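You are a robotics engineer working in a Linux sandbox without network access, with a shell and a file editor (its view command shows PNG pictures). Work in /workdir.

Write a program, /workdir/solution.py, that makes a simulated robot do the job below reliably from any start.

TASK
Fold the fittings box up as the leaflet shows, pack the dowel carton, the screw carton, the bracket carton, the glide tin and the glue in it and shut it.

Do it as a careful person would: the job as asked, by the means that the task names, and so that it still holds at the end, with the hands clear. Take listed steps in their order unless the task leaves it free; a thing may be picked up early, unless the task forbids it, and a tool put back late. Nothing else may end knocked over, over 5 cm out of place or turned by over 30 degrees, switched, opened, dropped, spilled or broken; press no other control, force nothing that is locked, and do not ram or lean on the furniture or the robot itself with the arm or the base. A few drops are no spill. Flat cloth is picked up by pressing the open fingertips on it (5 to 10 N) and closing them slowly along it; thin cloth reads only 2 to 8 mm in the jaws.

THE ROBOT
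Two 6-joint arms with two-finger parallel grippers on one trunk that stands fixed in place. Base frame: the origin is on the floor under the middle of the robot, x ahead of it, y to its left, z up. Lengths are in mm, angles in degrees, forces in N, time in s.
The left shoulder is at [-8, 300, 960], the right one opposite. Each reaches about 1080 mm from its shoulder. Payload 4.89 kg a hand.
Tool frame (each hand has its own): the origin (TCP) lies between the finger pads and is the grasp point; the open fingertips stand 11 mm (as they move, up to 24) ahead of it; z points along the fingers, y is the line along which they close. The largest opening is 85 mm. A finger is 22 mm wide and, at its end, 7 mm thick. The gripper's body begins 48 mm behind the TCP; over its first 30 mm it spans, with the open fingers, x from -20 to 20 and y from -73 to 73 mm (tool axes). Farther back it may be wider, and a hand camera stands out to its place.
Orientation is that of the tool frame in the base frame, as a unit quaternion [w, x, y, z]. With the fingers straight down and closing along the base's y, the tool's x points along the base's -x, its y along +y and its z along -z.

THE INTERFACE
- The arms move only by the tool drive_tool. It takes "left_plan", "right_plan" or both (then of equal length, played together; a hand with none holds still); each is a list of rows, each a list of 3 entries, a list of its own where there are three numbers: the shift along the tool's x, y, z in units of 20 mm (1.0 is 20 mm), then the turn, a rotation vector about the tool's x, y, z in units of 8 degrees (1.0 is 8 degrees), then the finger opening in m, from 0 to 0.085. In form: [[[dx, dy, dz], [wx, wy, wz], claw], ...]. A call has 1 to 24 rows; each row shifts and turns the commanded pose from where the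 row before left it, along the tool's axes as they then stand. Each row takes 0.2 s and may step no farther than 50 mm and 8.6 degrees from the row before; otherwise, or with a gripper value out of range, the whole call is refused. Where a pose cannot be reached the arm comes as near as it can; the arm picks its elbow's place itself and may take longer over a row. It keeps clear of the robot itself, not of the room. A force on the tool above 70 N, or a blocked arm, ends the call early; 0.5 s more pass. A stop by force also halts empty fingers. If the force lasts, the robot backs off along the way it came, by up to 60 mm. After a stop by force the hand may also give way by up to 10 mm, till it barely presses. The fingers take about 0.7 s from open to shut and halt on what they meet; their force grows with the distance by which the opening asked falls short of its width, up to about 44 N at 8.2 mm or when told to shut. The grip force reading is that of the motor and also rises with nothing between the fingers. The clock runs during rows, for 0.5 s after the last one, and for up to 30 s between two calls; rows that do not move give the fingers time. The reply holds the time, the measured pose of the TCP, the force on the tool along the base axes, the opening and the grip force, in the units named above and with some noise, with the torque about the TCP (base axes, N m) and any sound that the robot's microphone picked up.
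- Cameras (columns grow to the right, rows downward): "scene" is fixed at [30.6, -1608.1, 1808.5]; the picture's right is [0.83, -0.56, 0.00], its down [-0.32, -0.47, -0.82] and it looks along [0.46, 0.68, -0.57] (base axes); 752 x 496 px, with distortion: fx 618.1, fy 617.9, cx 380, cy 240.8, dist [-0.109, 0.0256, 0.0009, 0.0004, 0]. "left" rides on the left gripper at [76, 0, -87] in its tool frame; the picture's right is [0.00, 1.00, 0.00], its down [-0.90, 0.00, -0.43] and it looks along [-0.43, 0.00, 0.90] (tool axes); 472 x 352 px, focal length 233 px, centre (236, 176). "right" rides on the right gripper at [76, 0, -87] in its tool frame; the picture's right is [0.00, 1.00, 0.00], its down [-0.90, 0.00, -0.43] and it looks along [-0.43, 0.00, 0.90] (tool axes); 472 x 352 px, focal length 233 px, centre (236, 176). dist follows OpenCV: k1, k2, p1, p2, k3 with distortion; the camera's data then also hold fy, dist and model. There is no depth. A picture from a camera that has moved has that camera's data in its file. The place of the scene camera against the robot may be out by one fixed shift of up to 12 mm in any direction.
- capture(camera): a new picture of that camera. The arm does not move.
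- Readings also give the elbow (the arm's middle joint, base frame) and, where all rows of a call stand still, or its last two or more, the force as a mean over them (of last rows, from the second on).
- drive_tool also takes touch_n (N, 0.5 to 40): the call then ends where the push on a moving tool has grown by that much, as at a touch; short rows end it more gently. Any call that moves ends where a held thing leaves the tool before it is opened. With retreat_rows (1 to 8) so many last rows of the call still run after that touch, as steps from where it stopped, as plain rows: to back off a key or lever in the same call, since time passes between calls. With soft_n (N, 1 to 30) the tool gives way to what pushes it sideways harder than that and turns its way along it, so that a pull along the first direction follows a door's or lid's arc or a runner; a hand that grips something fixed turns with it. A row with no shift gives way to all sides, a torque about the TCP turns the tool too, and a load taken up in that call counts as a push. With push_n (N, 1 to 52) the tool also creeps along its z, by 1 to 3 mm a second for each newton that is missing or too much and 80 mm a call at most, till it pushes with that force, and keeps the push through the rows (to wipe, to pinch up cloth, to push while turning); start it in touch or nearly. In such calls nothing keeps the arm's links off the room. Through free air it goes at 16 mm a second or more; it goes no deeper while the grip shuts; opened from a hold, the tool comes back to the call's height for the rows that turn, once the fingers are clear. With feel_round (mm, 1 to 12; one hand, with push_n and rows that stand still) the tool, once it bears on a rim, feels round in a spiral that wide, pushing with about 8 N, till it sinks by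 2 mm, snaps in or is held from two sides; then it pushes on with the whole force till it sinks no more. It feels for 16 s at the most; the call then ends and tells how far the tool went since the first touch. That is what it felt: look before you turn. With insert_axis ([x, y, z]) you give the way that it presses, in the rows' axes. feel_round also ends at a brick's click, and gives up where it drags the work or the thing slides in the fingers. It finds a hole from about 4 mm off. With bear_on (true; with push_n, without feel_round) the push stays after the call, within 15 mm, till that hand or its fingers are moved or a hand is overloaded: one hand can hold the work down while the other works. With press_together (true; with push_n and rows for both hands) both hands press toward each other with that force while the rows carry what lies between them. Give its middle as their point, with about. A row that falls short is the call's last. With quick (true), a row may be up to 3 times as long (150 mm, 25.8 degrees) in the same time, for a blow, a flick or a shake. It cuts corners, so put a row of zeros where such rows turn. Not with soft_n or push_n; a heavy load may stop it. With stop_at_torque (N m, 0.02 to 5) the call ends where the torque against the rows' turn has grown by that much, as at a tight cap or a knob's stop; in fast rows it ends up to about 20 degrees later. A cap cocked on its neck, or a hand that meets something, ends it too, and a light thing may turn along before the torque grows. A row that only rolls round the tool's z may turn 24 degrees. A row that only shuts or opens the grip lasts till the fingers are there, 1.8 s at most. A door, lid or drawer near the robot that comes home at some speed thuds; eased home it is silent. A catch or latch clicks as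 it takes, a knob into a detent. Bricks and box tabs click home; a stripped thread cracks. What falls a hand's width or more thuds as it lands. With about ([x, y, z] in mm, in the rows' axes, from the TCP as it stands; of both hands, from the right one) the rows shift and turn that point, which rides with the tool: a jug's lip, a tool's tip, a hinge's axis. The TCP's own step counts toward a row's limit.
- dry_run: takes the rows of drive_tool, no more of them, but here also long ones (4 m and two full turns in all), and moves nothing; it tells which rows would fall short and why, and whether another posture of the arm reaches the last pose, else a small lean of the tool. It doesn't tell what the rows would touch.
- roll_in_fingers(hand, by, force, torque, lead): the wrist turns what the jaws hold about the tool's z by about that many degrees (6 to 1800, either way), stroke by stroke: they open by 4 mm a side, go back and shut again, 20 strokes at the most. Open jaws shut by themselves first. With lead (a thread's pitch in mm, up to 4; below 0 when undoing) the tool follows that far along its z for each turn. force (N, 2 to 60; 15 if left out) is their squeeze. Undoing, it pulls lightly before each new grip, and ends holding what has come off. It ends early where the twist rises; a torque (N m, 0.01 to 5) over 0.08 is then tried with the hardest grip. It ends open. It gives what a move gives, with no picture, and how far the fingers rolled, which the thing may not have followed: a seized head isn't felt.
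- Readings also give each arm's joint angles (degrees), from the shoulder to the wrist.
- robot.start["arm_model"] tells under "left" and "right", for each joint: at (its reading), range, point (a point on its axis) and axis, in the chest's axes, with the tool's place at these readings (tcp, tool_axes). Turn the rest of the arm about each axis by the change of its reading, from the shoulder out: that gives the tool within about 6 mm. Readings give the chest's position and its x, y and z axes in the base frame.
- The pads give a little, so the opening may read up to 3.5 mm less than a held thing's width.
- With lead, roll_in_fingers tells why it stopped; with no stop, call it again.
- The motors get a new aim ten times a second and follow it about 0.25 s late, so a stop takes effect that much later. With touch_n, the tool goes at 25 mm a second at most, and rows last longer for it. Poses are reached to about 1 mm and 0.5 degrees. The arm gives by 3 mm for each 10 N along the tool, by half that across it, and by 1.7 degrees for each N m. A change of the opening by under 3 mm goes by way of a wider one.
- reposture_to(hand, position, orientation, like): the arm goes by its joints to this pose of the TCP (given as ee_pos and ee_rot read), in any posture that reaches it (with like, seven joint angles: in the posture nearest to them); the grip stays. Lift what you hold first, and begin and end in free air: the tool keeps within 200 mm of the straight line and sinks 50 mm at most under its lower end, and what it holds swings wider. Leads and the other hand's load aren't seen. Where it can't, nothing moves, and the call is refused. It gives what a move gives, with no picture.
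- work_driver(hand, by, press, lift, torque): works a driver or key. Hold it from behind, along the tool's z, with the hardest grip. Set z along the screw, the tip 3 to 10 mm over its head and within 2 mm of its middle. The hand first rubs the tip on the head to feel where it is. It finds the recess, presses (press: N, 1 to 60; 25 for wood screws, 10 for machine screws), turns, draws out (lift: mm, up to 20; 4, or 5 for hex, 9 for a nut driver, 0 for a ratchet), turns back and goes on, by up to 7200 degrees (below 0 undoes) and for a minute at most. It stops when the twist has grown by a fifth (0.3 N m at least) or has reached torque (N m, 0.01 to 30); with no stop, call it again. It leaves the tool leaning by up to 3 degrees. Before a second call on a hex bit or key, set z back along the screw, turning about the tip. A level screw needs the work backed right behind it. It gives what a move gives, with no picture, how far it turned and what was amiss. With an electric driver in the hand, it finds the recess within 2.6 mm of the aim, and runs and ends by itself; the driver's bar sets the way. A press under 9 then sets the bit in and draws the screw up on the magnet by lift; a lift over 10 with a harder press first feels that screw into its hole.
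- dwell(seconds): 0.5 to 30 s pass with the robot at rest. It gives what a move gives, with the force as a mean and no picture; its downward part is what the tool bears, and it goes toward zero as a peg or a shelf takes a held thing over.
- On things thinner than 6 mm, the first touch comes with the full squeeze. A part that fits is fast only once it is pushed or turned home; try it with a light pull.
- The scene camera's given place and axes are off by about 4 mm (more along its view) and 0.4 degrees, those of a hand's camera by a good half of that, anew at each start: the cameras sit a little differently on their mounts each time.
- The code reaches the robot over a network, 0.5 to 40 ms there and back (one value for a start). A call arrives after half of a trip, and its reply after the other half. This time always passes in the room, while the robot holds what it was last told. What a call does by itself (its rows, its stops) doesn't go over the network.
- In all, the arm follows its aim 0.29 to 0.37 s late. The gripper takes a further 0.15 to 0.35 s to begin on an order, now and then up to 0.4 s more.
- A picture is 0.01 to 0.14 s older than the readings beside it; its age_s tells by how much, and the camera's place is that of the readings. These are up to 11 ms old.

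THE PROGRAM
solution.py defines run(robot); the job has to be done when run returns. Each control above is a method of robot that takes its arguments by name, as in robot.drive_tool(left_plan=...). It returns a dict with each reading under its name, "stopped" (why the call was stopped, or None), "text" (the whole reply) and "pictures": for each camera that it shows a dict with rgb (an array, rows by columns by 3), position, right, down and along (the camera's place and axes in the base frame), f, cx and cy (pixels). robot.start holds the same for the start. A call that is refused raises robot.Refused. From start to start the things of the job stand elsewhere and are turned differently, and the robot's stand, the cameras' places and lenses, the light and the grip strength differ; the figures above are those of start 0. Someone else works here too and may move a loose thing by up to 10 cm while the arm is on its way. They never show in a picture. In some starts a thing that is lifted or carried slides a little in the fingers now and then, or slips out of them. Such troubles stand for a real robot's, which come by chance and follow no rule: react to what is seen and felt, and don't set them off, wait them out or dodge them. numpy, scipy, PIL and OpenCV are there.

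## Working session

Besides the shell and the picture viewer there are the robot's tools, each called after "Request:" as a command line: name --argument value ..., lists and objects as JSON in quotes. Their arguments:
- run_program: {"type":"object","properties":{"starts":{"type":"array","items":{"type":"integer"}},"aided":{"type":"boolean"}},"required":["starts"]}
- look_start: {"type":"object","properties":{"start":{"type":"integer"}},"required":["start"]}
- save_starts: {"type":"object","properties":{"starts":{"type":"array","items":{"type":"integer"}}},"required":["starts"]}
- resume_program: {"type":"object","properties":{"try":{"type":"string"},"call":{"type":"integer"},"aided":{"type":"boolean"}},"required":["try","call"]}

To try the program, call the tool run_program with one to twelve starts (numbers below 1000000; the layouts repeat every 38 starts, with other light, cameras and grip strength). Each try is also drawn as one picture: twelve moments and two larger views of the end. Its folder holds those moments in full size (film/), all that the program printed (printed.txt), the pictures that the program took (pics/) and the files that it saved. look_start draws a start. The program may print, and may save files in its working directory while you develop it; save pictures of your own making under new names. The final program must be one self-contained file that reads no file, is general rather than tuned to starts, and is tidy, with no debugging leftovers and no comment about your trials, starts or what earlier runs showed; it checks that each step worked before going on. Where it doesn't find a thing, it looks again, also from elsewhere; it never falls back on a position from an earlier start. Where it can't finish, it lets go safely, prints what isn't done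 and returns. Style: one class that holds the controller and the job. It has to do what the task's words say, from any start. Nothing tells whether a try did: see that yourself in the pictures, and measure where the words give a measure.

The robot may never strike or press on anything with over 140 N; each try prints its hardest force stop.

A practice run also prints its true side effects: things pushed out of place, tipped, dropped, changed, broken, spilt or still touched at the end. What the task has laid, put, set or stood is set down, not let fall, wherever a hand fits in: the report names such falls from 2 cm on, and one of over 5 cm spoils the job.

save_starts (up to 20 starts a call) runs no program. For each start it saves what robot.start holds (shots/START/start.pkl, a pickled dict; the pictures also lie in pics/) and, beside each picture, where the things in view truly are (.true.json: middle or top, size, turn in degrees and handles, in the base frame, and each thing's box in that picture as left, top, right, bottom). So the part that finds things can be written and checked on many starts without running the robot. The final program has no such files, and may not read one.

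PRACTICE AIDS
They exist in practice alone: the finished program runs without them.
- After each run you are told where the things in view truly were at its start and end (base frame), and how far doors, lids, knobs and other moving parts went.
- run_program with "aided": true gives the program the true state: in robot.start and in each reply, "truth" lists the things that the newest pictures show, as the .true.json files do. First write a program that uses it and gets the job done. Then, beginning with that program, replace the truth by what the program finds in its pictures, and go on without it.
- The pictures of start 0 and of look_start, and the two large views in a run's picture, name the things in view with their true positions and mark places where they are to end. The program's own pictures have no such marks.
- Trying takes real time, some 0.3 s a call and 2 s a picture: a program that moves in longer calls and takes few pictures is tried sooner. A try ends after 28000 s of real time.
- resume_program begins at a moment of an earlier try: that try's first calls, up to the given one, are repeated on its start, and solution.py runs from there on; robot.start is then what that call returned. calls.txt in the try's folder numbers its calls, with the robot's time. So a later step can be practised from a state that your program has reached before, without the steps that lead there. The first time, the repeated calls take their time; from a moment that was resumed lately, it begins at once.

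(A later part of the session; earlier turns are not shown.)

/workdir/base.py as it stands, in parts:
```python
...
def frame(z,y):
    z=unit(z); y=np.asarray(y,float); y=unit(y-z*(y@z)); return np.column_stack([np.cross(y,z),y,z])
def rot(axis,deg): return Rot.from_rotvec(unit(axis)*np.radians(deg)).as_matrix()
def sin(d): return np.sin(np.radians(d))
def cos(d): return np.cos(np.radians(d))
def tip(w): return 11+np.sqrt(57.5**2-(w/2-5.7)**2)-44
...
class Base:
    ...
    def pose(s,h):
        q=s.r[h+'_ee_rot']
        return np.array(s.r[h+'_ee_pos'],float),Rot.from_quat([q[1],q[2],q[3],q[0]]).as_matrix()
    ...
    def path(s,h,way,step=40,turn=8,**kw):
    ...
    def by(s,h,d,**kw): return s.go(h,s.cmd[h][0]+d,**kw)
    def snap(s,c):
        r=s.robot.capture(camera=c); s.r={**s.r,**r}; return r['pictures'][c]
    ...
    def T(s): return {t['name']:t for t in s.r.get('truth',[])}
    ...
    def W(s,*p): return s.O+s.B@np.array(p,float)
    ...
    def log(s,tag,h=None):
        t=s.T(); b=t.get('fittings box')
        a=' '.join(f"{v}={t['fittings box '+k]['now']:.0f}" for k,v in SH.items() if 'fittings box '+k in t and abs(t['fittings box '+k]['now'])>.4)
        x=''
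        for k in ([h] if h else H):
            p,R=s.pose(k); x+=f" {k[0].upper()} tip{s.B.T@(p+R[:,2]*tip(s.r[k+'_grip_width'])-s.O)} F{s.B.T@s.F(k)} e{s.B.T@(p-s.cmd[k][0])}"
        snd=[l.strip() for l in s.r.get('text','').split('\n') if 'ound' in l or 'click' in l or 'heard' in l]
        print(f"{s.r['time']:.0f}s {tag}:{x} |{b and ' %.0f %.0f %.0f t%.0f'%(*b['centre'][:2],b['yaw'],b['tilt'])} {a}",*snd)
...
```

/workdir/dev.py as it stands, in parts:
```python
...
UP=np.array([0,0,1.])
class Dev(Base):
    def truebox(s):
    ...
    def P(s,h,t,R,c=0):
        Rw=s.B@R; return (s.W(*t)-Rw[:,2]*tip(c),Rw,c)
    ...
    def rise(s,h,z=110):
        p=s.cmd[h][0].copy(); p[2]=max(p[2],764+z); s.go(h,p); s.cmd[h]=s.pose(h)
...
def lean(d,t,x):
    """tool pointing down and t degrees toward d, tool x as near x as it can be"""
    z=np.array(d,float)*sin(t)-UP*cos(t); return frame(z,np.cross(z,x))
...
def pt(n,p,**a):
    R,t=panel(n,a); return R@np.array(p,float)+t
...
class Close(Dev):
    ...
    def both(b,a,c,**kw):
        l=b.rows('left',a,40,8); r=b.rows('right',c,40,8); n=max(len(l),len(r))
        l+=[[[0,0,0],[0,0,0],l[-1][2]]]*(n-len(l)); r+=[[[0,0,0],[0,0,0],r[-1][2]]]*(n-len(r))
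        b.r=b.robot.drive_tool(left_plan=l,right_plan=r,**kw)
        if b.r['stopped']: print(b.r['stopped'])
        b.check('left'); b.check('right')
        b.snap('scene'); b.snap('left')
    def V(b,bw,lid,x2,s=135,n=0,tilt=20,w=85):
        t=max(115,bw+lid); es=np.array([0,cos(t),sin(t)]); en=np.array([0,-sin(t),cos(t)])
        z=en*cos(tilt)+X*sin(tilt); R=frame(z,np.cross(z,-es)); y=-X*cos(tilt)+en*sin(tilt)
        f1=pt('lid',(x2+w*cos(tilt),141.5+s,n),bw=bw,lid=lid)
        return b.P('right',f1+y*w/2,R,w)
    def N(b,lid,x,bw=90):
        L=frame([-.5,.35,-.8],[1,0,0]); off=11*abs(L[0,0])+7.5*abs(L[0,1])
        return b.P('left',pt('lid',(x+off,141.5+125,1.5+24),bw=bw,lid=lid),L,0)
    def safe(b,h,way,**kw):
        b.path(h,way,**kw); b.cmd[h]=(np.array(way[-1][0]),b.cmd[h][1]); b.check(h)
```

```bash
cd /workdir; python3 - <<'E'
s=open('dev.py').read()
s=s.replace('''    def N(b,lid,x,bw=90):
        L=frame([-.5,.35,-.8],[1,0,0]); off=11*abs(L[0,0])+7.5*abs(L[0,1])
        return b.P('left',pt('lid',(x+off,141.5+125,1.5+24),bw=bw,lid=lid),L,0)
''','''    def N(b,bw,lid,x,s=130,tilt=25):
        t=max(120,bw+lid); es=np.array([0,cos(t),sin(t)]); en=np.array([0,-sin(t),cos(t)])
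        z=en*cos(tilt)-X*sin(tilt); R=frame(z,np.cross(z,-es))
        return b.P('left',pt('lid',(x+7.5*cos(tilt),141.5+s,30),bw=bw,lid=lid),R,0)
''')
open('dev.py','w').write(s)
E
cat > solution.py <<'E'
import sys,os
sys.path.insert(0,'/workdir')
from dev import *
def run(robot):
  try: go(robot)
  except SystemExit: pass
def go(robot):
    b=Close(robot); W=b.W; D=b.D; b.claw={'left':0,'right':85}; V=b.V; N=b.N
    b.r=robot.dwell(seconds=.5); b.cmd={h:b.pose(h) for h in H}
    b.snap('right'); b.snap('scene'); b.truebox()
    h='left'; G=lean([0,1,0],0,[1,0,0]); b.rise(h,100)
    b.safe(h,[b.P(h,(0,-88,100),G,30),b.P(h,(0,-88,22),G,30)]); b.path(h,[b.P(h,(0,-88,22),G,0)]*4)
    b.O=np.array([725,-70,740.]); b.B=rot(UP,90)
    b.safe(h,[b.P(h,(0,-88,22),G,0)],step=10,turn=5); b.path(h,[b.P(h,(0,-88,22),G,30)]*3+[b.P(h,(0,-88,110),G,30)])
    b.snap('right'); b.snap('left'); b.snap('scene'); b.truebox(); b.log('turned')
    b.safe('left',[(np.array([620,250,1000]),frame(-UP,[0,1,0]),0)])
    h='right'
    for n,to in [('bracket carton',(58,42)),('dowel carton',(47,-38)),('glide tin',(2,42)),('screw carton',(-57,42)),('glue',(-42,-38))]:
      for k in range(3):
        b.path(h,[(np.array([720,-720,960]),frame(-UP,[0,1,0]),85)]); b.snap(h); T=b.T()
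        it=T[n]; w=it['size'][1]; y=it['yaw'] if cos(it['yaw']-45)>0 else it['yaw']+180
        if k: print(it)
        if n=='glide tin': y=45
        R=frame(-UP,[-sin(y),cos(y),0]); g=np.r_[it['centre'][:2],750+tip(w)]
        b.safe(h,[(g+UP*50,R,w+24),(g,),(g,None,0)],step=48); wd=b.r['right_grip_width']
        t=b.yaw
        R2=frame(-UP,[-sin(t),cos(t),0]); g2=W(*to,13+tip(w))
        b.carry=True; b.path(h,[(g+UP*35,),(np.r_[770,-600,g[2]+20],R2),(W(-190,to[1],30+tip(w)),),(W(-160,to[1],72+tip(w)),),(g2+UP*59,),(g2+UP*6,)],step=48)
        b.carry=False
        if b.r['stopped']:
            b.log('slip',h); b.go(h,np.r_[b.cmd[h][0][:2],900]); continue
        b.by(h,-UP*10,touch_n=3); b.log('set',h)
        b.path(h,[(b.cmd[h][0]+UP*.5,None,w+10)]*2+[(g2+UP*62,),(W(-190,0,140),)],step=48); break
    b.snap('scene'); b.snap(h); b.truebox(); b.log('packed')
    b.safe(h,[(W(-230,200,200),V(35,0,-130)[1],85),(W(-230,290,150),),V(35,10,-130,125,-20)]); b.snap('scene'); b.log('under',h)
    b.safe('left',[N(88,25,190)])
    for a in (45,60,80):
        b.safe(h,[V(k,23,-130) for k in (a-7,a)]); b.snap('scene'); b.log(f'bw {a}',h)
    b.both([N(86,26,x) for x in (160,135,125,115,105,96,96)],[V(86,26,-x) for x in (130,130,125,115,105,96,96)]); b.log('wings')
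    for a in (40,55,70):
        b.both([N(87,k,96) for k in (a-10,a-5,a)],[V(87,k,-96) for k in (a-10,a-5,a)]); b.log(f'lid {a}')
    b.both([N(87,70,x) for x in (110,130)],[V(87,70,-x) for x in (105,110)]); b.log('wings free')
    b.path(h,[V(87,70,-110,n=-k) for k in (5,10,20,40)]); b.snap('scene'); b.snap('left'); b.log('lid free')
    b.r=robot.dwell(seconds=10); b.snap('scene'); b.snap('left'); b.log('dwelt')
E
```

```text
(no output)
```

Request:
resume_program --try "038_start10" --call 330 --aided true

```text
start 10: the program ran to its end; ended at 657 s after 63 calls; force stops 0; side effects: none; picture: runs/039_start10/film.png
truly, at the start (base frame, mm): fittings box middle [769.0, -367.0, 741.0], turned 175.0 degrees; dowel carton middle [642.0, -113.0, 753.0], turned 96.0 degrees; fittings box inside top [769.0, -368.0, 743.0], turned 175.0 degrees; screw carton middle [662.0, -17.0, 752.0], turned 71.0 degrees; bracket carton middle [939.0, -176.0, 754.0], turned 30.0 degrees; glide tin middle [781.0, -107.0, 751.0], turned 172.0 degrees; glue middle [837.0, -16.0, 750.0], turned -42.0 degrees; fittings box right side middle [642.0, -356.0, 741.0], turned to 0.0 degrees (shut 90.0, open 0.0); fittings box right back ear middle [632.0, -471.0, 741.0], turned to 0.0 degrees (shut 90.0, open 0.0); fittings box right front ear middle [653.0, -238.0, 741.0], turned to -0.0 degrees (shut 90.0, open 0.0); fittings box right lid wing middle [632.0, -587.0, 741.0], turned to 0.0 degrees (shut 90.0, open 0.0); fittings box back wall middle [758.0, -483.0, 741.0], turned to -0.0 degrees (shut 90.0, open 0.0); fittings box front wall middle [779.0, -250.0, 741.0], turned to -0.0 degrees (shut 90.0, open 0.0); fittings box wall top middle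 [781.0, -222.0, 741.0], turned to -0.0 degrees (shut 90.0, open 0.0); fittings box inner wall middle [784.0, -194.0, 741.0], turned to -0.0 degrees (shut 90.0, open 0.0); fittings box lid middle [749.0, -594.0, 741.0], turned to 0.0 degrees (shut 90.0, open 0.0)
truly, at the end (base frame, mm): fittings box middle [724.0, -70.0, 741.0], turned 90.0 degrees; dowel carton middle [762.0, -23.0, 756.0], turned 90.0 degrees; fittings box inside top [723.0, -70.0, 743.0], turned 90.0 degrees; screw carton middle [683.0, -126.0, 755.0], turned 90.0 degrees; bracket carton middle [682.0, -11.0, 757.0], turned 90.0 degrees; glide tin middle [680.0, -72.0, 754.0], turned -179.0 degrees; glue middle [762.0, -116.0, 753.0], turned 89.0 degrees; fittings box left lid wing middle [567.0, -177.0, 861.0], turned to 56.9 degrees (shut 90.0, open 0.0); fittings box lid flap middle [534.0, -69.0, 935.0], turned to 94.6 degrees (shut 90.0, open 0.0); fittings box lid middle [554.0, -69.0, 850.0], turned to 23.5 degrees (shut 90.0, open 0.0); fittings box right lid wing middle [568.0, 38.0, 860.0], turned to 55.9 degrees (shut 90.0, open 0.0); fittings box left back ear middle [635.0, -144.0, 767.0], turned to 88.3 degrees (shut 90.0, open 0.0); fittings box left side middle [724.0, -172.0, 767.0], turned to 88.8 degrees (shut 90.0, open 0.0); fittings box back wall middle [613.0, -70.0, 757.0], turned to 39.2 degrees (shut 90.0, open 0.0); fittings box right side middle [725.0, 32.0, 767.0], turned to 88.8 degrees (shut 90.0, open 0.0); fittings box right back ear middle [636.0, 4.0, 767.0], turned to 88.9 degrees (shut 90.0, open 0.0)
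truly, parts that move: fittings box right side turns from 90 (shut) to 0 (open) degrees: 0 at the start, 0 to 88.8 on the way, 88.8 at the end; fittings box right back ear turns from 90 (shut) to 0 (open) degrees: 0 at the start, 0 to 89.1 on the way, 88.9 at the end; fittings box right front ear turns from 90 (shut) to 0 (open) degrees: -0 at the start, -0 to -0 on the way, -0 at the end; fittings box right lid wing turns from 90 (shut) to 0 (open) degrees: 0 at the start, 0 to 89.5 on the way, 55.9 at the end; fittings box back wall turns from 90 (shut) to 0 (open) degrees: -0 at the start, -0 to 86.1 on the way, 39.2 at the end; fittings box front wall turns from 90 (shut) to 0 (open) degrees: -0 at the start, -0 to 89.6 on the way, 89.5 at the end; fittings box wall top turns from 90 (shut) to 0 (open) degrees: -0 at the start, -0 to 81.8 on the way, 81.7 at the end; fittings box inner wall turns from 90 (shut) to 0 (open) degrees: -0 at the start, -0 to 98.8 on the way, 97.4 at the end
e[0. 0. 0.] | 724 -70 90 t0 Rs=89 Ls=89 Rbe=89 Lbe=88 lid=24 flap=95 Rw=56 Lw=57
{'name': 'screw carton', 'centre': [774.0, -637.0, 752.0], 'size': [58.0, 40.0, 24.0], 'yaw': 79.0, 'tilt': 0, 'foot_top_z': [740.0, 764.0]}
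STOP stopped in row 12 (right hand): the held thing left the tool; the commanded
611s slip: R tip[-251.5   26.2   30.7] F[-1.3 -0.4 -1.1] e[0. 0. 0.] | 724 -70 90 t0 Ls=89 Lbe=88 fw=90 wt=82 iw=97 bw=39 lid=24 Rw=56 Lw=57
{'name': 'screw carton', 'centre': [712.0, -358.0, 752.0], 'size': [58.0, 40.0, 24.0], 'yaw': 85.0, 'tilt': 0, 'foot_top_z': [740.0, 764.0]}
626s set: R tip[-56.   40.9  14.2] F[-0.2 -0.6  0.9] e[0. 0. 0.] | 724 -70 90 t0 Ls=89 Rbe=89 Lbe=88 fw=90 wt=82 iw=97 bw=39 lid=24 Lw=57
STOP stopped in row 10 (right hand): the held thing left the tool; the commanded
638s slip: R tip[-679.7  -39.8   36.7] F[-0.9 -0.6 -1. ] e[0. 0. 0.] | 724 -70 90 t0 Rs=89 Rbe=89 fw=90 wt=82 iw=97 bw=39 lid=24 flap=95 Rw=56
{'name': 'glue', 'centre': [753.0, -817.0, 750.0], 'size': [80.0, 34.0, 20.0], 'yaw': -10.0, 'tilt': 0, 'foot_top_z': [740.0, 760.0]}
651s set: R tip[-43.8 -38.   15. ] F[-0.3  0.3  1.2] e[0. 0. 0.] | 724 -70 90 t0 Rs=89 Ls=89 Rbe=89 Lbe=88 fw=90 wt=82 iw=97 bw=39 Lw=57
box [724.5 -70.4 740. ] 89.65 10
654s packed: L tip[316.9 105.4 237.7] F[ 0.2  0.  -0.2] e[-2.9 -1.   1.9] R tip[-189.4   -0.8  115.9] F[0.8 0.2 0. ] e[ 0.8 -0.6 -2. ] | 724 -70 90 t0 Ls=89 Lbe=88 fw=90 wt=82 iw=97 bw=39 lid=24 Rw=56 Lw=57
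SHORT ["right hand out of reach, approached as far as the arm can: row 14 (row 14: the arm would meet the robot's body; short by 7.0 mm and 0.0 degrees)", "right joints allow a turn about the tool's z of: [180.0, -160.0]"]
657s ABORT: L tip[317.3 105.4 237.7] F[-0.1 -0.3 -0.3] e[-2.5 -1.   1.9] R tip[-225.   211.8  184.8] F[ 0.2  0.3 -0.4] e[-134.9  -11.3   87.5] | 724 -70 90 t0 Rs=89 Ls=89 Rbe=89 Lbe=88 bw=39 lid=24 flap=95 Rw=56 Lw=57
e_pos: [502.0, -297.8, 929.2]
right_ee_rot: [0.528, -0.09, 0.832, 0.146]
right_wrist_force: [-0.3, 0.2, -0.4]
right_torque: [-0.03, 0.0, 0.0]
right_grip_width: 85.4
right_grasp_force: 0.1
right_joint angles: [-24.3, 30.2, 0.0, 159.9, 248.0, 48.8, -13.2]
right_elbow: [258.9, -503.8, 1324.8]
right hand out of reach, approached as far as the arm can: row 14 (row 14: the arm would meet the robot's body; short by 7.0 mm and 0.0 degrees)
right joints allow a turn about the tool's z of: [180.0, -160.0]
chest position: [-0.1, -0.1, 960.0]
chest axes: [[1.0, 0.0, 0.0], [0.0, 1.0, 0.0], [0.0, 0.0, 1.0]]
```

```bash
cd /workdir; cut -c1-260 runs/039_start10/printed.txt | head -14
```

```text
box [762.5 -64.3 740. ] 180.94 10
SHORT ["left joints allow a turn about the tool's z of: [100.0, -240.0]"]
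box [724.4 -70.5 740. ] 89.71 10
527s turned: L tip[  0.4 -89.8 109.2] F[ 0.1 -0.4  0. ] e[-0.5 -1.3 -0.8] R tip[-479.8   20.2  299.7] F[-0.2 -0.8  1.1] e[ 0.2 -0.7 -0.5] | 724 -70 90 t0 Rs=89 Ls=89 Rbe=89 Lbe=88 fw=90 wt=82 iw=97 bw=39 lid=24
548s set: R tip[58.2 42.6 13.3] F[-0.1 -0.5  0.5] e[0. 0. 0.] | 724 -70 90 t0 Rs=89 Rbe=89 Lbe=88 fw=90 wt=82 iw=97 bw=39 lid=24 Rw=56
568s set: R tip[ 49.  -36.9  17.5] F[ 0.  -0.2  0.7] e[0. 0. 0.] | 724 -70 90 t0 Rs=89 Ls=89 Rbe=89 Lbe=88 fw=90 wt=82 iw=97 bw=39 Rw=56
584s set: R tip[-1.5 43.8 15.4] F[-0.5 -0.1  0.3] e[0. 0. 0.] | 724 -70 90 t0 Rs=89 Ls=89 Rbe=89 Lbe=88 fw=90 wt=82 iw=97 bw=39 lid=24
SHORT ["right joints allow a turn about the tool's z of: [180.0, -160.0]"]
STOP stopped in row 22 (right hand): the held thing left the tool; the commanded
599s slip: R tip[-401.3  -21.4   24.8] F[-1.4 -0.6 -2.7] e[0. 0. 0.] | 724 -70 90 t0 Rs=89 Ls=89 Rbe=89 Lbe=88 lid=24 flap=95 Rw=56 Lw=57
{'name': 'screw carton', 'centre': [774.0, -637.0, 752.0], 'size': [58.0, 40.0, 24.0], 'yaw': 79.0, 'tilt': 0, 'foot_top_z': [740.0, 764.0]}
STOP stopped in row 12 (right hand): the held thing left the tool; the commanded
611s slip: R tip[-251.5   26.2   30.7] F[-1.3 -0.4 -1.1] e[0. 0. 0.] | 724 -70 90 t0 Ls=89 Lbe=88 fw=90 wt=82 iw=97 bw=39 lid=24 Rw=56 Lw=57
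{'name': 'screw carton', 'centre': [712.0, -358.0, 752.0], 'size': [58.0, 40.0, 24.0], 'yaw': 85.0, 'tilt': 0, 'foot_top_z': [740.0, 764.0]}
```

```bash
cd /workdir; tail -6 runs/039_start10/calls.txt; sed -i 's/t=max(115,bw+lid)/t=max(140,bw+lid)/; s/t=max(120,bw+lid)/t=max(135,bw+lid)/' dev.py
cat > solution.py <<'E'
import sys,os
sys.path.insert(0,'/workdir')
from dev import *
def run(robot):
  try: go(robot)
  except SystemExit: pass
def go(robot):
    b=Close(robot); W=b.W; D=b.D; b.claw={'left':0,'right':85}; V=b.V; N=b.N
    b.r=robot.dwell(seconds=.5); b.cmd={h:b.pose(h) for h in H}
    b.snap('right'); b.snap('scene'); b.truebox(); h='right'
    b.safe(h,[(W(-220,150,230),V(35,0,-130)[1],85),(W(-200,255,215),),V(37,20,-130,155,-22)]); b.snap('scene'); b.log('under',h)
    b.safe('left',[N(88,25,190)])
    for a,s in ((45,155),(60,148),(80,138)):
        b.safe(h,[V(k,23,-130,s) for k in (a-7,a)]); b.snap('scene'); b.log(f'bw {a}',h)
    b.both([N(86,26,x) for x in (160,135,125,115,105,96,96)],[V(86,26,-x) for x in (130,130,125,115,105,96,96)]); b.log('wings')
    for a in (40,55,70):
        b.both([N(87,k,96) for k in (a-10,a-5,a)],[V(87,k,-96) for k in (a-10,a-5,a)]); b.log(f'lid {a}')
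    b.both([N(87,70,x) for x in (110,130)],[V(87,70,-x) for x in (105,110)]); b.log('wings free')
    b.path(h,[V(87,70,-110,n=-k) for k in (5,10,20,40)]); b.snap('scene'); b.snap('left'); b.log('lid free')
    b.r=robot.dwell(seconds=10); b.snap('scene'); b.snap('left'); b.log('dwelt')
E
```

```text
388 650.1 s drive_tool
389 651.2 s drive_tool
390 653.8 s drive_tool
391 653.8 s capture
392 653.8 s capture
393 657.2 s drive_tool
```

Request:
resume_program --try "039_start10" --call 392 --aided true

```text
start 10: the program ran to its end; ended at 686 s after 34 calls; force stops 0; side effects: none; picture: runs/040_start10/film.png
truly, at the start (base frame, mm): fittings box middle [769.0, -367.0, 741.0], turned 175.0 degrees; dowel carton middle [642.0, -113.0, 753.0], turned 96.0 degrees; fittings box inside top [769.0, -368.0, 743.0], turned 175.0 degrees; screw carton middle [662.0, -17.0, 752.0], turned 71.0 degrees; bracket carton middle [939.0, -176.0, 754.0], turned 30.0 degrees; glide tin middle [781.0, -107.0, 751.0], turned 172.0 degrees; glue middle [837.0, -16.0, 750.0], turned -42.0 degrees; fittings box right side middle [642.0, -356.0, 741.0], turned to 0.0 degrees (shut 90.0, open 0.0); fittings box right back ear middle [632.0, -471.0, 741.0], turned to 0.0 degrees (shut 90.0, open 0.0); fittings box right front ear middle [653.0, -238.0, 741.0], turned to -0.0 degrees (shut 90.0, open 0.0); fittings box right lid wing middle [632.0, -587.0, 741.0], turned to 0.0 degrees (shut 90.0, open 0.0); fittings box back wall middle [758.0, -483.0, 741.0], turned to -0.0 degrees (shut 90.0, open 0.0); fittings box front wall middle [779.0, -250.0, 741.0], turned to -0.0 degrees (shut 90.0, open 0.0); fittings box wall top middle [781.0, -222.0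, 741.0], turned to -0.0 degrees (shut 90.0, open 0.0); fittings box inner wall middle [784.0, -194.0, 741.0], turned to -0.0 degrees (shut 90.0, open 0.0); fittings box lid middle [749.0, -594.0, 741.0], turned to 0.0 degrees (shut 90.0, open 0.0)
truly, at the end (base frame, mm): fittings box middle [728.0, -73.0, 741.0], turned 94.0 degrees; dowel carton middle [762.0, -24.0, 756.0], turned 94.0 degrees; screw carton middle [749.0, -660.0, 752.0], turned 76.0 degrees; glue middle [752.0, -852.0, 750.0], turned -32.0 degrees; fittings box right lid wing middle [716.0, 25.0, 806.0], turned to 87.0 degrees (shut 90.0, open 0.0); fittings box left lid wing middle [730.0, -171.0, 806.0], turned to 87.0 degrees (shut 90.0, open 0.0); fittings box right side middle [720.0, 29.0, 767.0], turned to 88.8 degrees (shut 90.0, open 0.0); fittings box lid middle [713.0, -74.0, 823.0], turned to 73.3 degrees (shut 90.0, open 0.0); fittings box lid flap middle [799.0, -68.0, 835.0], turned to 94.6 degrees (shut 90.0, open 0.0); fittings box left side middle [735.0, -175.0, 767.0], turned to 88.8 degrees (shut 90.0, open 0.0); fittings box wall top middle [816.0, -66.0, 792.0], turned to 81.7 degrees (shut 90.0, open 0.0); fittings box inner wall middle [812.0, -67.0, 768.0], turned to 97.4 degrees (shut 90.0, open 0.0); fittings box front wall middle [819.0, -66.0, 767.0], turned to 89.5 degrees (shut 90.0, open 0.0); fittings box back wall middle [634.0, -80.0, 767.0], turned to 85.3 degrees (shut 90.0, open 0.0); box leaflet middle [1104.0, -411.0, 873.0], turned -95.0 degrees
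truly, parts that move: fittings box right side turns from 90 (shut) to 0 (open) degrees: 0 at the start, 0 to 88.8 on the way, 88.8 at the end; fittings box right back ear turns from 90 (shut) to 0 (open) degrees: 0 at the start, 0 to 89.1 on the way, 88.9 at the end; fittings box right front ear turns from 90 (shut) to 0 (open) degrees: -0 at the start, -0 to -0 on the way, -0 at the end; fittings box right lid wing turns from 90 (shut) to 0 (open) degrees: 0 at the start, 0 to 94.5 on the way, 87 at the end; fittings box back wall turns from 90 (shut) to 0 (open) degrees: -0 at the start, -0 to 85.4 on the way, 85.3 at the end; fittings box front wall turns from 90 (shut) to 0 (open) degrees: -0 at the start, -0 to 89.6 on the way, 89.5 at the end; fittings box wall top turns from 90 (shut) to 0 (open) degrees: -0 at the start, -0 to 81.8 on the way, 81.7 at the end; fittings box inner wall turns from 90 (shut) to 0 (open) degrees: -0 at the start, -0 to 98.8 on the way, 97.4 at the end
box [724.4 -70.4 740. ] 89.63 8
661s under: R tip[-88.4 226.4 137.3] F[-0.4 -0.4  0.5] e[ 1.8  0.1 -0.4] | 724 -70 90 t0 Rs=89 Ls=89 Rbe=89 Lbe=88 bw=39 lid=24 flap=95 Rw=56 Lw=57
665s bw 45: R tip[-88.9 175.6 170.7] F[ 0.1  0.6 -0.3] e[ 1.2 -1.4  1.8] | 724 -70 90 t0 Rs=89 Ls=89 Rbe=89 Lbe=88 bw=47 lid=25 flap=95 Rw=56 Lw=57
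666s bw 60: R tip[-89.6 125.6 182.5] F[ 1.1 -0.2  0.2] e[ 0.5 -1.1  2.1] | 725 -70 90 t0 Rs=89 Ls=89 Rbe=89 wt=82 bw=57 lid=30 flap=95 Rw=56 Lw=57
667s bw 80: R tip[-89.9  60.7 175.2] F[0.9 0.7 1.2] e[ 0.2 -0.6  0.6] | 726 -71 90 t0 Rs=89 Ls=89 Rbe=89 fw=90 wt=82 iw=97 bw=71 lid=37 flap=95 Rw=56 Lw=57
669s wings: L tip[105.3  18.9 160.5] F[ 6.4 -0.4 -0.4] e[ 2.3 -1.  -0.7] R tip[-57.5  35.9 167.7] F[-5.3  0.3  0.9] e[-1.3 -0.7  1.5] | 730 -70 90 t0 Rs=89 Ls=89 fw=90 wt=82 iw=97 lid=40 flap=95 Rw=92
670s lid 40: L tip[105.1  -7.4 139.1] F[ 5.5 -0.3  2.2] e[ 2.2 -0.5  1.1] R tip[-57.1   3.5 150.8] F[-5.6  1.1 -0.2] e[-0.9 -1.3  1.7] | 733 -70 93 t0 Rs=89 Ls=89 fw=90 wt=82 iw=97 bw=78 lid=50 flap=95 Rw=94
671s lid 55: L tip[105.  -26.2 108.9] F[ 4.1 -1.1 -1.4] e[ 2.1 -0.3 -0.1] R tip[-57.  -20.4 126.2] F[-5.   0.9  3. ] e[-0.8 -0.1  1.8] | 730 -71 94 t0 Rs=89 Ls=89 fw=90 wt=82 iw=97 bw=83 lid=60 flap=95 Rw=94
673s lid 70: L tip[104.4 -35.4  75.5] F[ 4.7 -0.7 -1. ] e[ 1.5  1.3 -0.5] R tip[-57.5 -36.2  96.3] F[-4.1  1.1  1.9] e[-1.4 -1.   4. ] | 727 -72 95 t1 Rs=89 Ls=89 fw=90 wt=82 iw=97 bw=85 lid=73 flap=95 Rw=94
674s wings free: L tip[136.8 -35.6  75.9] F[ 0.5  0.  -0.1] e[ 0.   1.1 -0.2] R tip[-68.8 -36.4  94.6] F[-0.3  0.2 -0.5] e[ 1.3 -1.1  2.3] | 728 -73 94 t0 Rs=89 Ls=89 fw=90 wt=82 iw=97 bw=85 lid=73 flap=95 Rw=87
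675s lid free: L tip[136.9 -35.9  75.8] F[ 0.2 -0.6  0.5] e[ 0.1  0.8 -0.2] R tip[-69.4 -20.9 130.7] F[-0.9 -0.4 -0.7] e[ 0.7 -1.3  1.6] | 728 -73 94 t0 Rs=89 Ls=89 fw=90 wt=82 iw=97 bw=85 lid=73 flap=95 Rw=87
686s dwelt: L tip[136.9 -35.9  75.8] F[-0.4  0.2 -0.7] e[ 0.1  0.9 -0.2] R tip[-69.3 -21.  130.8] F[ 0.3 -0.4 -0.4] e[ 0.8 -1.4  1.7] | 728 -73 94 t0 Rs=89 Ls=89 fw=90 wt=82 iw=97 bw=85 lid=73 flap=95 Rw=87
```

```bash
cd /workdir; cut -c1-260 runs/040_start10/printed.txt | head -5
```

```text
box [724.4 -70.4 740. ] 89.63 8
661s under: R tip[-88.4 226.4 137.3] F[-0.4 -0.4  0.5] e[ 1.8  0.1 -0.4] | 724 -70 90 t0 Rs=89 Ls=89 Rbe=89 Lbe=88 bw=39 lid=24 flap=95 Rw=56 Lw=57
665s bw 45: R tip[-88.9 175.6 170.7] F[ 0.1  0.6 -0.3] e[ 1.2 -1.4  1.8] | 724 -70 90 t0 Rs=89 Ls=89 Rbe=89 Lbe=88 bw=47 lid=25 flap=95 Rw=56 Lw=57
666s bw 60: R tip[-89.6 125.6 182.5] F[ 1.1 -0.2  0.2] e[ 0.5 -1.1  2.1] | 725 -70 90 t0 Rs=89 Ls=89 Rbe=89 wt=82 bw=57 lid=30 flap=95 Rw=56 Lw=57
667s bw 80: R tip[-89.9  60.7 175.2] F[0.9 0.7 1.2] e[ 0.2 -0.6  0.6] | 726 -71 90 t0 Rs=89 Ls=89 Rbe=89 fw=90 wt=82 iw=97 bw=71 lid=37 flap=95 Rw=56 Lw=57
```

```bash
cd /workdir; tail -2 runs/040_start10/calls.txt
cat > solution.py <<'E'
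import sys,os
sys.path.insert(0,'/workdir')
from dev import *
def run(robot):
  try: go(robot)
  except SystemExit: pass
def go(robot):
    b=Close(robot); W=b.W; D=b.D; b.claw={'left':0,'right':85}; V=b.V; N=b.N
    b.r=robot.dwell(seconds=.5); b.cmd={h:b.pose(h) for h in H}
    b.snap('right'); b.snap('scene'); b.truebox(); h='right'
    b.safe('left',[(W(230,0,200),)])
    R=lean([0,-1,0],10,[0,1,0])
    def Q(l,bw=85,n=0): return b.P(h,pt('lid',(0,141.5+130,-2+n),bw=bw,lid=l),R,0)
    b.safe(h,[Q(73,85,-40),Q(73,85,-5)]); b.log('over',h)
    for l,bw in ((75,85),(78,84),(81,84),(84,84),(88,85),(92,86),(94,87),(95,87)):
        b.path(h,[Q(l,bw)]*2,touch_n=8); b.snap('left'); b.log(f'{l}',h)
    b.r=robot.dwell(seconds=8)
    b.by(h,UP*60); b.snap('scene'); b.snap('left'); b.log('free',h)
    b.r=robot.dwell(seconds=30); b.snap('scene'); b.snap('left'); b.snap(h); b.log('dwelt')
E
```

```text
425 685.6 s capture
426 685.6 s capture
```

Request:
resume_program --try "040_start10" --call 423 --aided true

```text
start 10: the program ran to its end; ended at 729 s after 29 calls; force stops 0; side effects: none; picture: runs/041_start10/film.png
truly, at the start (base frame, mm): fittings box middle [769.0, -367.0, 741.0], turned 175.0 degrees; dowel carton middle [642.0, -113.0, 753.0], turned 96.0 degrees; fittings box inside top [769.0, -368.0, 743.0], turned 175.0 degrees; screw carton middle [662.0, -17.0, 752.0], turned 71.0 degrees; bracket carton middle [939.0, -176.0, 754.0], turned 30.0 degrees; glide tin middle [781.0, -107.0, 751.0], turned 172.0 degrees; glue middle [837.0, -16.0, 750.0], turned -42.0 degrees; fittings box right side middle [642.0, -356.0, 741.0], turned to 0.0 degrees (shut 90.0, open 0.0); fittings box right back ear middle [632.0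, -471.0, 741.0], turned to 0.0 degrees (shut 90.0, open 0.0); fittings box right front ear middle [653.0, -238.0, 741.0], turned to -0.0 degrees (shut 90.0, open 0.0); fittings box right lid wing middle [632.0, -587.0, 741.0], turned to 0.0 degrees (shut 90.0, open 0.0); fittings box back wall middle [758.0, -483.0, 741.0], turned to -0.0 degrees (shut 90.0, open 0.0); fittings box front wall middle [779.0, -250.0, 741.0], turned to -0.0 degrees (shut 90.0, open 0.0); fittings box wall top middle [781.0, -222.0, 741.0], turned to -0.0 degrees (shut 90.0, open 0.0); fittings box inner wall middle [784.0, -194.0, 741.0], turned to -0.0 degrees (shut 90.0, open 0.0); fittings box lid middle [749.0, -594.0, 741.0], turned to 0.0 degrees (shut 90.0, open 0.0)
truly, at the end (base frame, mm): fittings box inside top [727.0, -73.0, 743.0], turned 94.0 degrees; screw carton middle [749.0, -660.0, 752.0], turned 76.0 degrees; glue middle [752.0, -852.0, 750.0], turned -32.0 degrees; fittings box lid middle [724.0, -73.0, 789.0], turned to 90.9 degrees (shut 90.0, open 0.0); fittings box wall top middle [817.0, -66.0, 792.0], turned to 81.7 degrees (shut 90.0, open 0.0); fittings box lid flap middle [808.0, -67.0, 767.0], turned to 94.5 degrees (shut 90.0, open 0.0); fittings box inner wall middle [813.0, -66.0, 768.0], turned to 97.4 degrees (shut 90.0, open 0.0); fittings box front wall middle [820.0, -66.0, 767.0], turned to 89.5 degrees (shut 90.0, open 0.0); fittings box left lid wing middle [734.0, -170.0, 770.0], turned to 87.8 degrees (shut 90.0, open 0.0); fittings box right lid wing middle [719.0, 25.0, 770.0], turned to 87.8 degrees (shut 90.0, open 0.0); fittings box left side middle [736.0, -174.0, 767.0], turned to 89.3 degrees (shut 90.0, open 0.0); fittings box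 right side middle [721.0, 29.0, 767.0], turned to 89.3 degrees (shut 90.0, open 0.0); fittings box back wall middle [637.0, -80.0, 767.0], turned to 90.5 degrees (shut 90.0, open 0.0)
truly, parts that move: fittings box right side turns from 90 (shut) to 0 (open) degrees: 0 at the start, 0 to 89.3 on the way, 89.3 at the end; fittings box right back ear turns from 90 (shut) to 0 (open) degrees: 0 at the start, 0 to 89 on the way, 88.9 at the end; fittings box right front ear turns from 90 (shut) to 0 (open) degrees: -0 at the start, -0 to -0 on the way, -0 at the end; fittings box right lid wing turns from 90 (shut) to 0 (open) degrees: 0 at the start, 0 to 94.5 on the way, 87.8 at the end; fittings box back wall turns from 90 (shut) to 0 (open) degrees: -0 at the start, -0 to 90.5 on the way, 90.5 at the end; fittings box front wall turns from 90 (shut) to 0 (open) degrees: -0 at the start, -0 to 89.5 on the way, 89.5 at the end; fittings box wall top turns from 90 (shut) to 0 (open) degrees: -0 at the start, -0 to 81.7 on the way, 81.7 at the end; fittings box inner wall turns from 90 (shut) to 0 (open) degrees: -0 at the start, -0 to 97.4 on the way, 97.4 at the end
box [727.8 -73.  740. ] 94.23 11
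680s over: R tip[ -1.8 -19.2 106.2] F[-0.4 -0.6 -0.1] e[-1.6  2.2 -1.6] | 728 -73 94 t0 Rs=89 Ls=89 fw=90 wt=82 iw=97 bw=85 lid=73 flap=95 Rw=87 Lw=87
681s 75: R tip[ -1.3 -22.5  98.3] F[-1.9  0.4  2. ] e[-1.2  2.6 -0.8] | 728 -73 94 t0 Rs=89 Ls=89 fw=90 wt=82 iw=97 bw=86 lid=74 flap=95 Rw=87 Lw=87
682s 78: R tip[ -1.  -23.6  94.8] F[-0.6 -0.4  1.7] e[-0.9  2.2  0. ] | 728 -73 94 t0 Rs=89 Ls=89 fw=90 wt=82 iw=97 bw=87 lid=74 flap=95 Rw=87 Lw=87
683s 81: R tip[ -0.3 -26.3  88.5] F[-0.7 -0.9  1.9] e[-0.2  1.6  0.2] | 728 -73 94 t0 Rs=89 Ls=89 fw=90 wt=82 iw=97 bw=88 lid=76 flap=95 Rw=87 Lw=87
684s 84: R tip[ -0.9 -28.4  81.4] F[ 0.2 -0.1  0.5] e[-0.7  1.3 -0.2] | 728 -73 94 t0 Rs=89 Ls=89 fw=90 wt=82 iw=97 bw=89 lid=77 flap=95 Rw=87 Lw=87
685s 88: R tip[ -1.1 -30.9  71.6] F[ 0.3 -0.9  2.6] e[-0.9  1.8  1. ] | 728 -73 94 t0 Rs=89 Ls=89 fw=90 wt=82 iw=97 bw=90 lid=81 flap=96 Rw=87 Lw=87
686s 92: R tip[ -1.2 -32.6  59.8] F[-0.4  1.   0.8] e[-1.   2.2  0.4] | 728 -73 94 t0 Rs=89 Ls=89 fw=90 wt=82 iw=97 bw=90 lid=87 flap=95 Rw=88 Lw=88
688s 94: R tip[ -0.7 -34.2  54.4] F[-0.9 -0.   3.4] e[-0.6  1.6  1.8] | 728 -73 94 t0 Rs=89 Ls=89 fw=90 wt=82 iw=97 bw=90 lid=89 flap=95 Rw=88 Lw=88
688s 95: R tip[ -0.5 -34.8  51.9] F[-0.7  1.8  3.8] e[-0.4  1.   1.6] | 728 -73 94 t0 Rs=89 Ls=89 fw=90 wt=82 iw=97 bw=90 lid=91 flap=94 Rw=88 Lw=88
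698s free: R tip[ -0.5 -34.8 110.5] F[ 0.1 -0.6 -0.2] e[-0.4  1.1  0.1] |None Rs=89 Ls=89 fw=90 wt=82 iw=97 bw=90 lid=91 flap=94 Rw=88 Lw=88
729s dwelt: L tip[218.9  -8.9 178.5] F[0.6 0.7 0. ] e[-0.2 -1.1 -1.3] R tip[ -0.4 -34.4 110.6] F[1.1 1.1 0.2] e[-0.3  1.4  0.3] |None Rs=89 Ls=89 fw=90 wt=82 iw=97 bw=90 lid=91 flap=94 Rw=88 Lw=88
```

```bash
cd /workdir; cut -c1-260 runs/041_start10/printed.txt | head -3
```

```text
box [727.8 -73.  740. ] 94.23 11
680s over: R tip[ -1.8 -19.2 106.2] F[-0.4 -0.6 -0.1] e[-1.6  2.2 -1.6] | 728 -73 94 t0 Rs=89 Ls=89 fw=90 wt=82 iw=97 bw=85 lid=73 flap=95 Rw=87 Lw=87
681s 75: R tip[ -1.3 -22.5  98.3] F[-1.9  0.4  2. ] e[-1.2  2.6 -0.8] | 728 -73 94 t0 Rs=89 Ls=89 fw=90 wt=82 iw=97 bw=86 lid=74 flap=95 Rw=87 Lw=87
```

View /workdir/runs/041_start10/film.png

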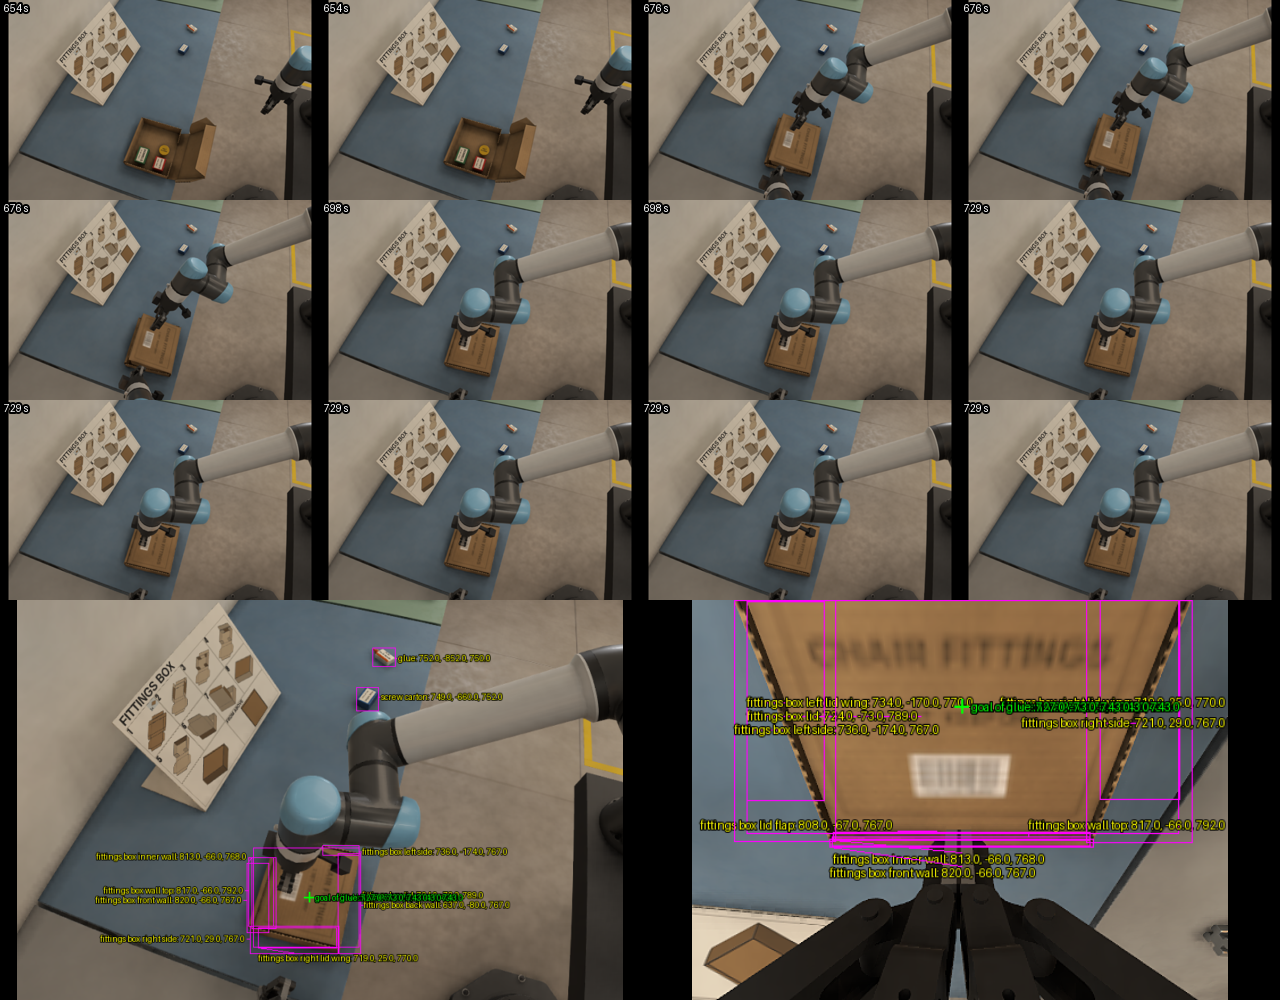

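```bash
cd /workdir; for r in 023 024 025 034; do echo "#### $r"; sed -n '4,$p' runs/${r}_start10/solution.py; done
```

```text
#### 023
def run(robot):
    b=Dev(robot); b.flat=True; W=b.W; D=b.D
    h='right'; b.claw[h]=0; b.claw['left']=0; b.snap(h); b.snap('scene'); b.truebox(); b.flat=False
    V=lean([0,1,0],0,[1,0,0])
    b.run(h,[(-170,60,130)],V)
    b.holdb('left',0,-55,lean([0,1,0],12,[0,-1,0]),45); b.log('hold')
    for sx in (-1,1):
        b.run(h,[(sx*170,60,100),(sx*170,-20,40)],V); b.snap(h); b.snap('left'); b.truebox()
        pts=b.raise_(h,(101.5*sx,-20,0),(sx,0,0),50,V,142,shift=np.array([0,45,0]))
        b.r=robot.dwell(seconds=8); b.log('dwelt',h)
        b.run(h,pts[::-1][2:12:2]+[(sx*150,60,100)],V,step=15); b.log('off',h); b.snap(h)
    b.truebox()
    for sx in (1,-1):
        b.ear(h,sx,1,V,side=84,a1=145); b.snap(h)
    b.run(h,[(-100,200,150)],V)
    h='left'; b.rise(h,130)
    V=lean([-.8,.6,0],14,[1,0,0])
    b.run(h,[(-60,-200,130)],V)
    b.holdb('right',0,35,lean([0,-1,0],22,[0,1,0]),25); b.snap('right'); b.snap('left'); b.truebox(); b.log('hold')
    b.ear(h,-1,-1,V,side=80,a1=145); b.snap(h)
    V=lean([-.8,.6,0],0,[1,0,0])
    b.ear(h,1,-1,V,side=80,a1=145); b.snap(h)
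    def G(l): return lean([0,1,0],l,[1,0,0])
    def U(y,z,l,w): return b.P(h,(0,y+w/2*cos(l),z+w/2*sin(l)),G(l),w)
    b.path(h,[U(-203,75,7,60)]); b.snap(h); b.press('right',45); b.truebox()
    b.fine(h,*U(-203,5,7,60)); b.by(h,-UP*9,touch_n=2); b.by(h,UP*.2); b.log('table',h)
    b.by(h,D(0,12,0),touch_n=5); t=b.tipb(h)-[0,30*cos(7),30*sin(7)]; b.log(f'edge {t}',h)
    b.by(h,D(0,4,0)); b.log('pressed',h); L=-145-t[1]-4
    b.path(h,[U(-145-L*cos(a),t[2]+L*sin(a),7,60) for a in range(0,57,4)],step=5); b.log('lifted',h)
    b.path(h,[U(-203,28,7,60),U(-203,3,7,60)],step=10); b.log('down',h)
    b.path(h,[U(-145-51*cos(a)-1.5*sin(a),max(3,51*sin(a)-14),7,60) for a in range(16,66,6)],step=6); b.log('swept',h)
    def Q(a,w=0):
        f=65+a*.36; return b.P(h,(0,-91.5-50*cos(a)-38*cos(f),1.5+47.5*sin(a)+38*sin(f)),G(90-f),w)
    b.path(h,[U(-163,35,15,40),U(-162,35,25,20)]+[Q(0)]*4); b.log('grip',h); print(b.r['left_grip_width'])
    b.path(h,[Q(a) for a in range(0,92,7)]); b.log('up',h)
    b.path(h,[Q(91,30)]*3+[b.P(h,(0,-125,90),G(0),30),b.P(h,(0,-125,115),G(0),30)]); b.snap(h); b.log('off',h)
    for sx in (-1,1):
        V=lean([-.8,.6,0],14*(sx<0),[1,0,0])
        b.run(h,[(sx*130,-70,110),(sx*130,-70,32),(sx*114,-70,32)]+[(sx*114,-70,32)]*8+[(sx*130,-70,32),(sx*130,-70,110)],V); b.snap(h); b.log('side',h)
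    b.path(h,[U(-195,100,30,42),U(-195,36,40,42)]); b.snap(h)
    for w in [[(-140,36,40,42)],[(-120,36,40,42)],[(-105,36,40,42)],[(-94,36,40,42)],[(-94,36,30,42)],[(-94,36,20,42)],[(-94,36,10,42)],[(-94,34,0,40)],[(-94,24,0,36)],[(-94,18,0,28)],[(-94,18,0,20)],[(-94,18,0,14)],[(-92,18,0,6)]]:
        b.path(h,[U(*q) for q in w]+[U(*w[-1])]*2,step=8); b.log(str(w[-1])+str(b.r['left_grip_width']),h)
        if b.F(h)[2]>40: break
    b.snap(h)
    b.path(h,[U(-102,w[-1][1],0,44)]*3+[U(-102,100,0,44)]); b.snap(h); b.log('off',h)
#### 024
def run(robot):
    b=Dev(robot); W=b.W; D=b.D; b.claw={'left':0,'right':0}
    b.snap('right'); b.snap('left'); b.snap('scene'); b.truebox(); h='left'
    def G(l): return lean([0,1,0],l,[1,0,0])
    def U(y,z,l,w): return b.P(h,(0,y+w/2*cos(l),z+w/2*sin(l)),G(l),w)
    b.path(h,[U(-195,100,30,0),U(-195,62,30,0)]); b.snap(h)
    for w in [[(-140,64,30,0)],[(-100,66,20,0)],[(-80,70,10,0)],[(-58,72,0,0)],[(-58,59,0,0)],[(-68,59,0,10),(-78,59,0,20),(-88,59,0,30),(-100,59,0,42)],[(-98,48,0,42)],[(-94,40,0,40)],[(-94,30,0,38)],[(-94,22,0,34)],[(-94,18,0,28)],[(-94,18,0,20)],[(-94,18,0,14)],[(-92,18,0,6)]]:
        b.path(h,[U(*q) for q in w]+[U(*w[-1])]*2,step=8); b.log(str(w[-1])+str(b.r['left_grip_width']),h)
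        if b.F(h)[2]>55: break
    b.snap(h)
    b.path(h,[U(-102,w[-1][1],0,44)]*3+[U(-102,100,0,44)]); b.snap(h); b.log('off',h)
#### 025
def run(robot):
    b=Dev(robot); W=b.W; D=b.D; b.claw={'left':20,'right':0}
    b.snap('right'); b.snap('left'); b.snap('scene'); b.truebox(); h='left'
    def G(l): return lean([0,1,0],l,[1,0,0])
    def U(y,z,l,w): return b.P(h,(0,y+w/2*cos(l),z+w/2*sin(l)),G(l),w)
    for w in [[(-94,8,0,24)],[(-93,6,0,16)],[(-92,6,0,10)],[(-90,6,0,5)],[(-88,6,0,0)],[(-92,6,0,0)],[(-88,6,0,0)]]:
        b.path(h,[U(*q) for q in w]+[U(*w[-1])]*3,step=8); b.log(str(w[-1])+str(b.r['left_grip_width'])+' g%.0f'%b.r['left_grasp_force'],h)
        if b.F(h)[2]>55: break
    print(b.r['text']); print(b.r.keys())
    b.snap(h)
    b.path(h,[U(-102,8,0,30)]*3+[U(-102,100,0,30)]); b.snap(h); b.log('off',h)
#### 034
def run(robot):
    b=Dev(robot); W=b.W; D=b.D; b.claw={'left':30,'right':0}
    b.snap('right'); b.snap('left'); b.snap('scene'); b.truebox(); h='left'
    def G(l): return lean([0,1,0],l,[1,0,0])
    def U(y,z,l,w): return b.P(h,(0,y+w/2*cos(l),z+w/2*sin(l)),G(l),w)
    b.path(h,[U(-103,15,0,30)]+[b.P(h,(0,-88,15),G(0),0)]*4)
    V=lean([0,1,0],0,[0,1,0])
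    b.rise('right',110); b.run('right',[(0,250,130)],V)
    b.by(h,[0,90,0],step=12); b.path(h,[(b.cmd[h][0],None,30)]*3); b.rise(h,100)
    b.snap('right'); b.snap('left'); b.snap('scene'); b.truebox(); b.log('dragged')
    b.run('right',[(0,380,130)],V)
    b.holdb('left',0,200,lean([0,1,0],22,[0,-1,0]),45); b.log('hold')
    h='right'
    b.run(h,[(0,380,40)],V); b.snap(h); b.snap('left'); b.truebox()
    pts=b.raise_(h,(-20,314.5,0),(0,1,0),42,V,160,shift=np.array([40,0,0]))
    b.r=robot.dwell(seconds=8); b.log('dwelt',h)
    b.run(h,pts[::-1][2:12:2]+[(20,340,100)],V,step=15); b.snap(h); b.log('off',h)
    V=lean([0,-1,0],10,[1,0,0])
    for sx in (-1,1):
        b.run(h,[(sx*160,265,100),(sx*160,265,40)],V); b.snap(h); b.snap('left'); b.truebox()
        pts=b.raise_(h,(97.2*sx,240,0),(sx,0,0),42,V,115,shift=np.array([0,30,0]))
        b.run(h,pts[::-1][2:10:2]+[(sx*150,270,100)],V,step=15); b.snap(h); b.log('off',h)
    h='left'; b.holdb(h,-30,-30,lean([0,1,0],24,[0,-1,0]),30); b.log('hold',h)
    h='right'
    V=lean([0,-1,0],12,[1,0,0])
    b.run(h,[(60,150,100)],V); b.snap(h); b.snap('left'); b.truebox()
    for sx in (1,-1):
        b.ear(h,sx,1,V,side=89,a0=50,a1=160,dwell=2); b.snap(h); b.log('ear')
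    def Q(a,w=0,l=0,up=0,dx=0): return b.P(h,pt('lid',(97.2+dx,235,14+up),bw=a,lid=l),lean([0,1,0],a+l-45,[0,-1,0]),w)
    b.path(h,[b.P(h,(60,200,130),lean([0,1,0],0,[0,-1,0]),50),Q(0,50,0,70,8),Q(0,50,0,0,8),Q(0,30)]+[Q(0)]*4); b.log('grip',h)
    b.path(h,[Q(a) for a in range(0,91,5)]); b.snap('scene'); b.log('up',h)
    b.r=robot.dwell(seconds=4); b.snap(h)
    b.path(h,[Q(a) for a in (80,70,60,50,42)]); b.snap('scene'); b.log('down',h)
    b.path(h,[Q(42,44,0,0,8)]*3+[Q(42,44,0,60,8)]); b.snap(h); b.snap('scene'); b.log('off')
    h='left'; b.rise(h,110); b.run(h,[(0,-200,200)],lean([0,1,0],28,[0,-1,0]))
    h='right'
    b.path(h,[b.P(h,(60,150,260),lean([0,1,0],0,[0,-1,0]),30)]); b.snap(h); b.snap('scene'); b.truebox()
    for n,to,ax in [('dowel carton',(0,42),90),('screw carton',(-60,46),90),('bracket carton',(60,50),90),('glue',(-32,-22),0),('glide tin',(50,-22),90)]:
      for k in range(3):
        b.path(h,[(np.array([750,-750,1000]),frame(-UP,[0,1,0]),85)]); b.snap(h); b.snap('scene'); T=b.T()
        it=T[n]; print(it); w=it['size'][1]; y=it['yaw'] if cos(it['yaw'])>0 else it['yaw']+180
        if n=='glide tin': y=0
        R=frame(-UP,[-sin(y),cos(y),0]); g=np.r_[it['centre'][:2],750+tip(w)]
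        b.path(h,[(g+UP*150,R,w+24),(g,),(g,None,0)],step=48); print(n,b.r['right_grip_width'])
        t=min([b.yaw+ax+k for k in (-360,-180,0,180)],key=lambda t:abs((t-y+180)%360-180)+abs((t+180)%360-180)*.5)
        R2=frame(-UP,[-sin(t),cos(t),0]); g2=W(*to,13+tip(w))
        b.carry=True; b.path(h,[(g+UP*40,),(np.r_[760,-450,g[2]+200],R2),(g2+UP*200,),(g2+UP*6,)],step=48); b.carry=False
        if b.r['stopped']:
            b.log('slip',h); b.go(h,np.r_[b.cmd[h][0][:2],1000]); continue
        b.fine(h,g2+UP*4); b.by(h,-UP*8,touch_n=3); b.log('set',h)
        b.path(h,[(b.cmd[h][0]+UP*.5,None,w+10)]*2+[(g2+UP*200,),(np.r_[760,-450,g[2]+200],)],step=48); break
    b.snap('scene'); b.log('packed')
```

```bash
cd /workdir; python3 - <<'E'
import cv2,numpy as np
im=[]
for i in (0,3,6,12,17,25):
    im.append(np.hstack([cv2.imread(f'shots/{i}/pics/000_left.png'),cv2.imread(f'shots/{i}/pics/000_right.png')]))
cv2.imwrite('v/a.png',np.vstack([np.hstack(im[i:i+2]) for i in (0,2,4)]))
im=[cv2.resize(cv2.imread(f'shots/{i}/pics/000_scene.png'),(564,372),interpolation=cv2.INTER_AREA) for i in (0,3,6,12,17,25,28,31,34)]
cv2.imwrite('v/b.png',np.vstack([np.hstack(im[i:i+3]) for i in (0,3,6)]))
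E
```

```text
(no output)
```

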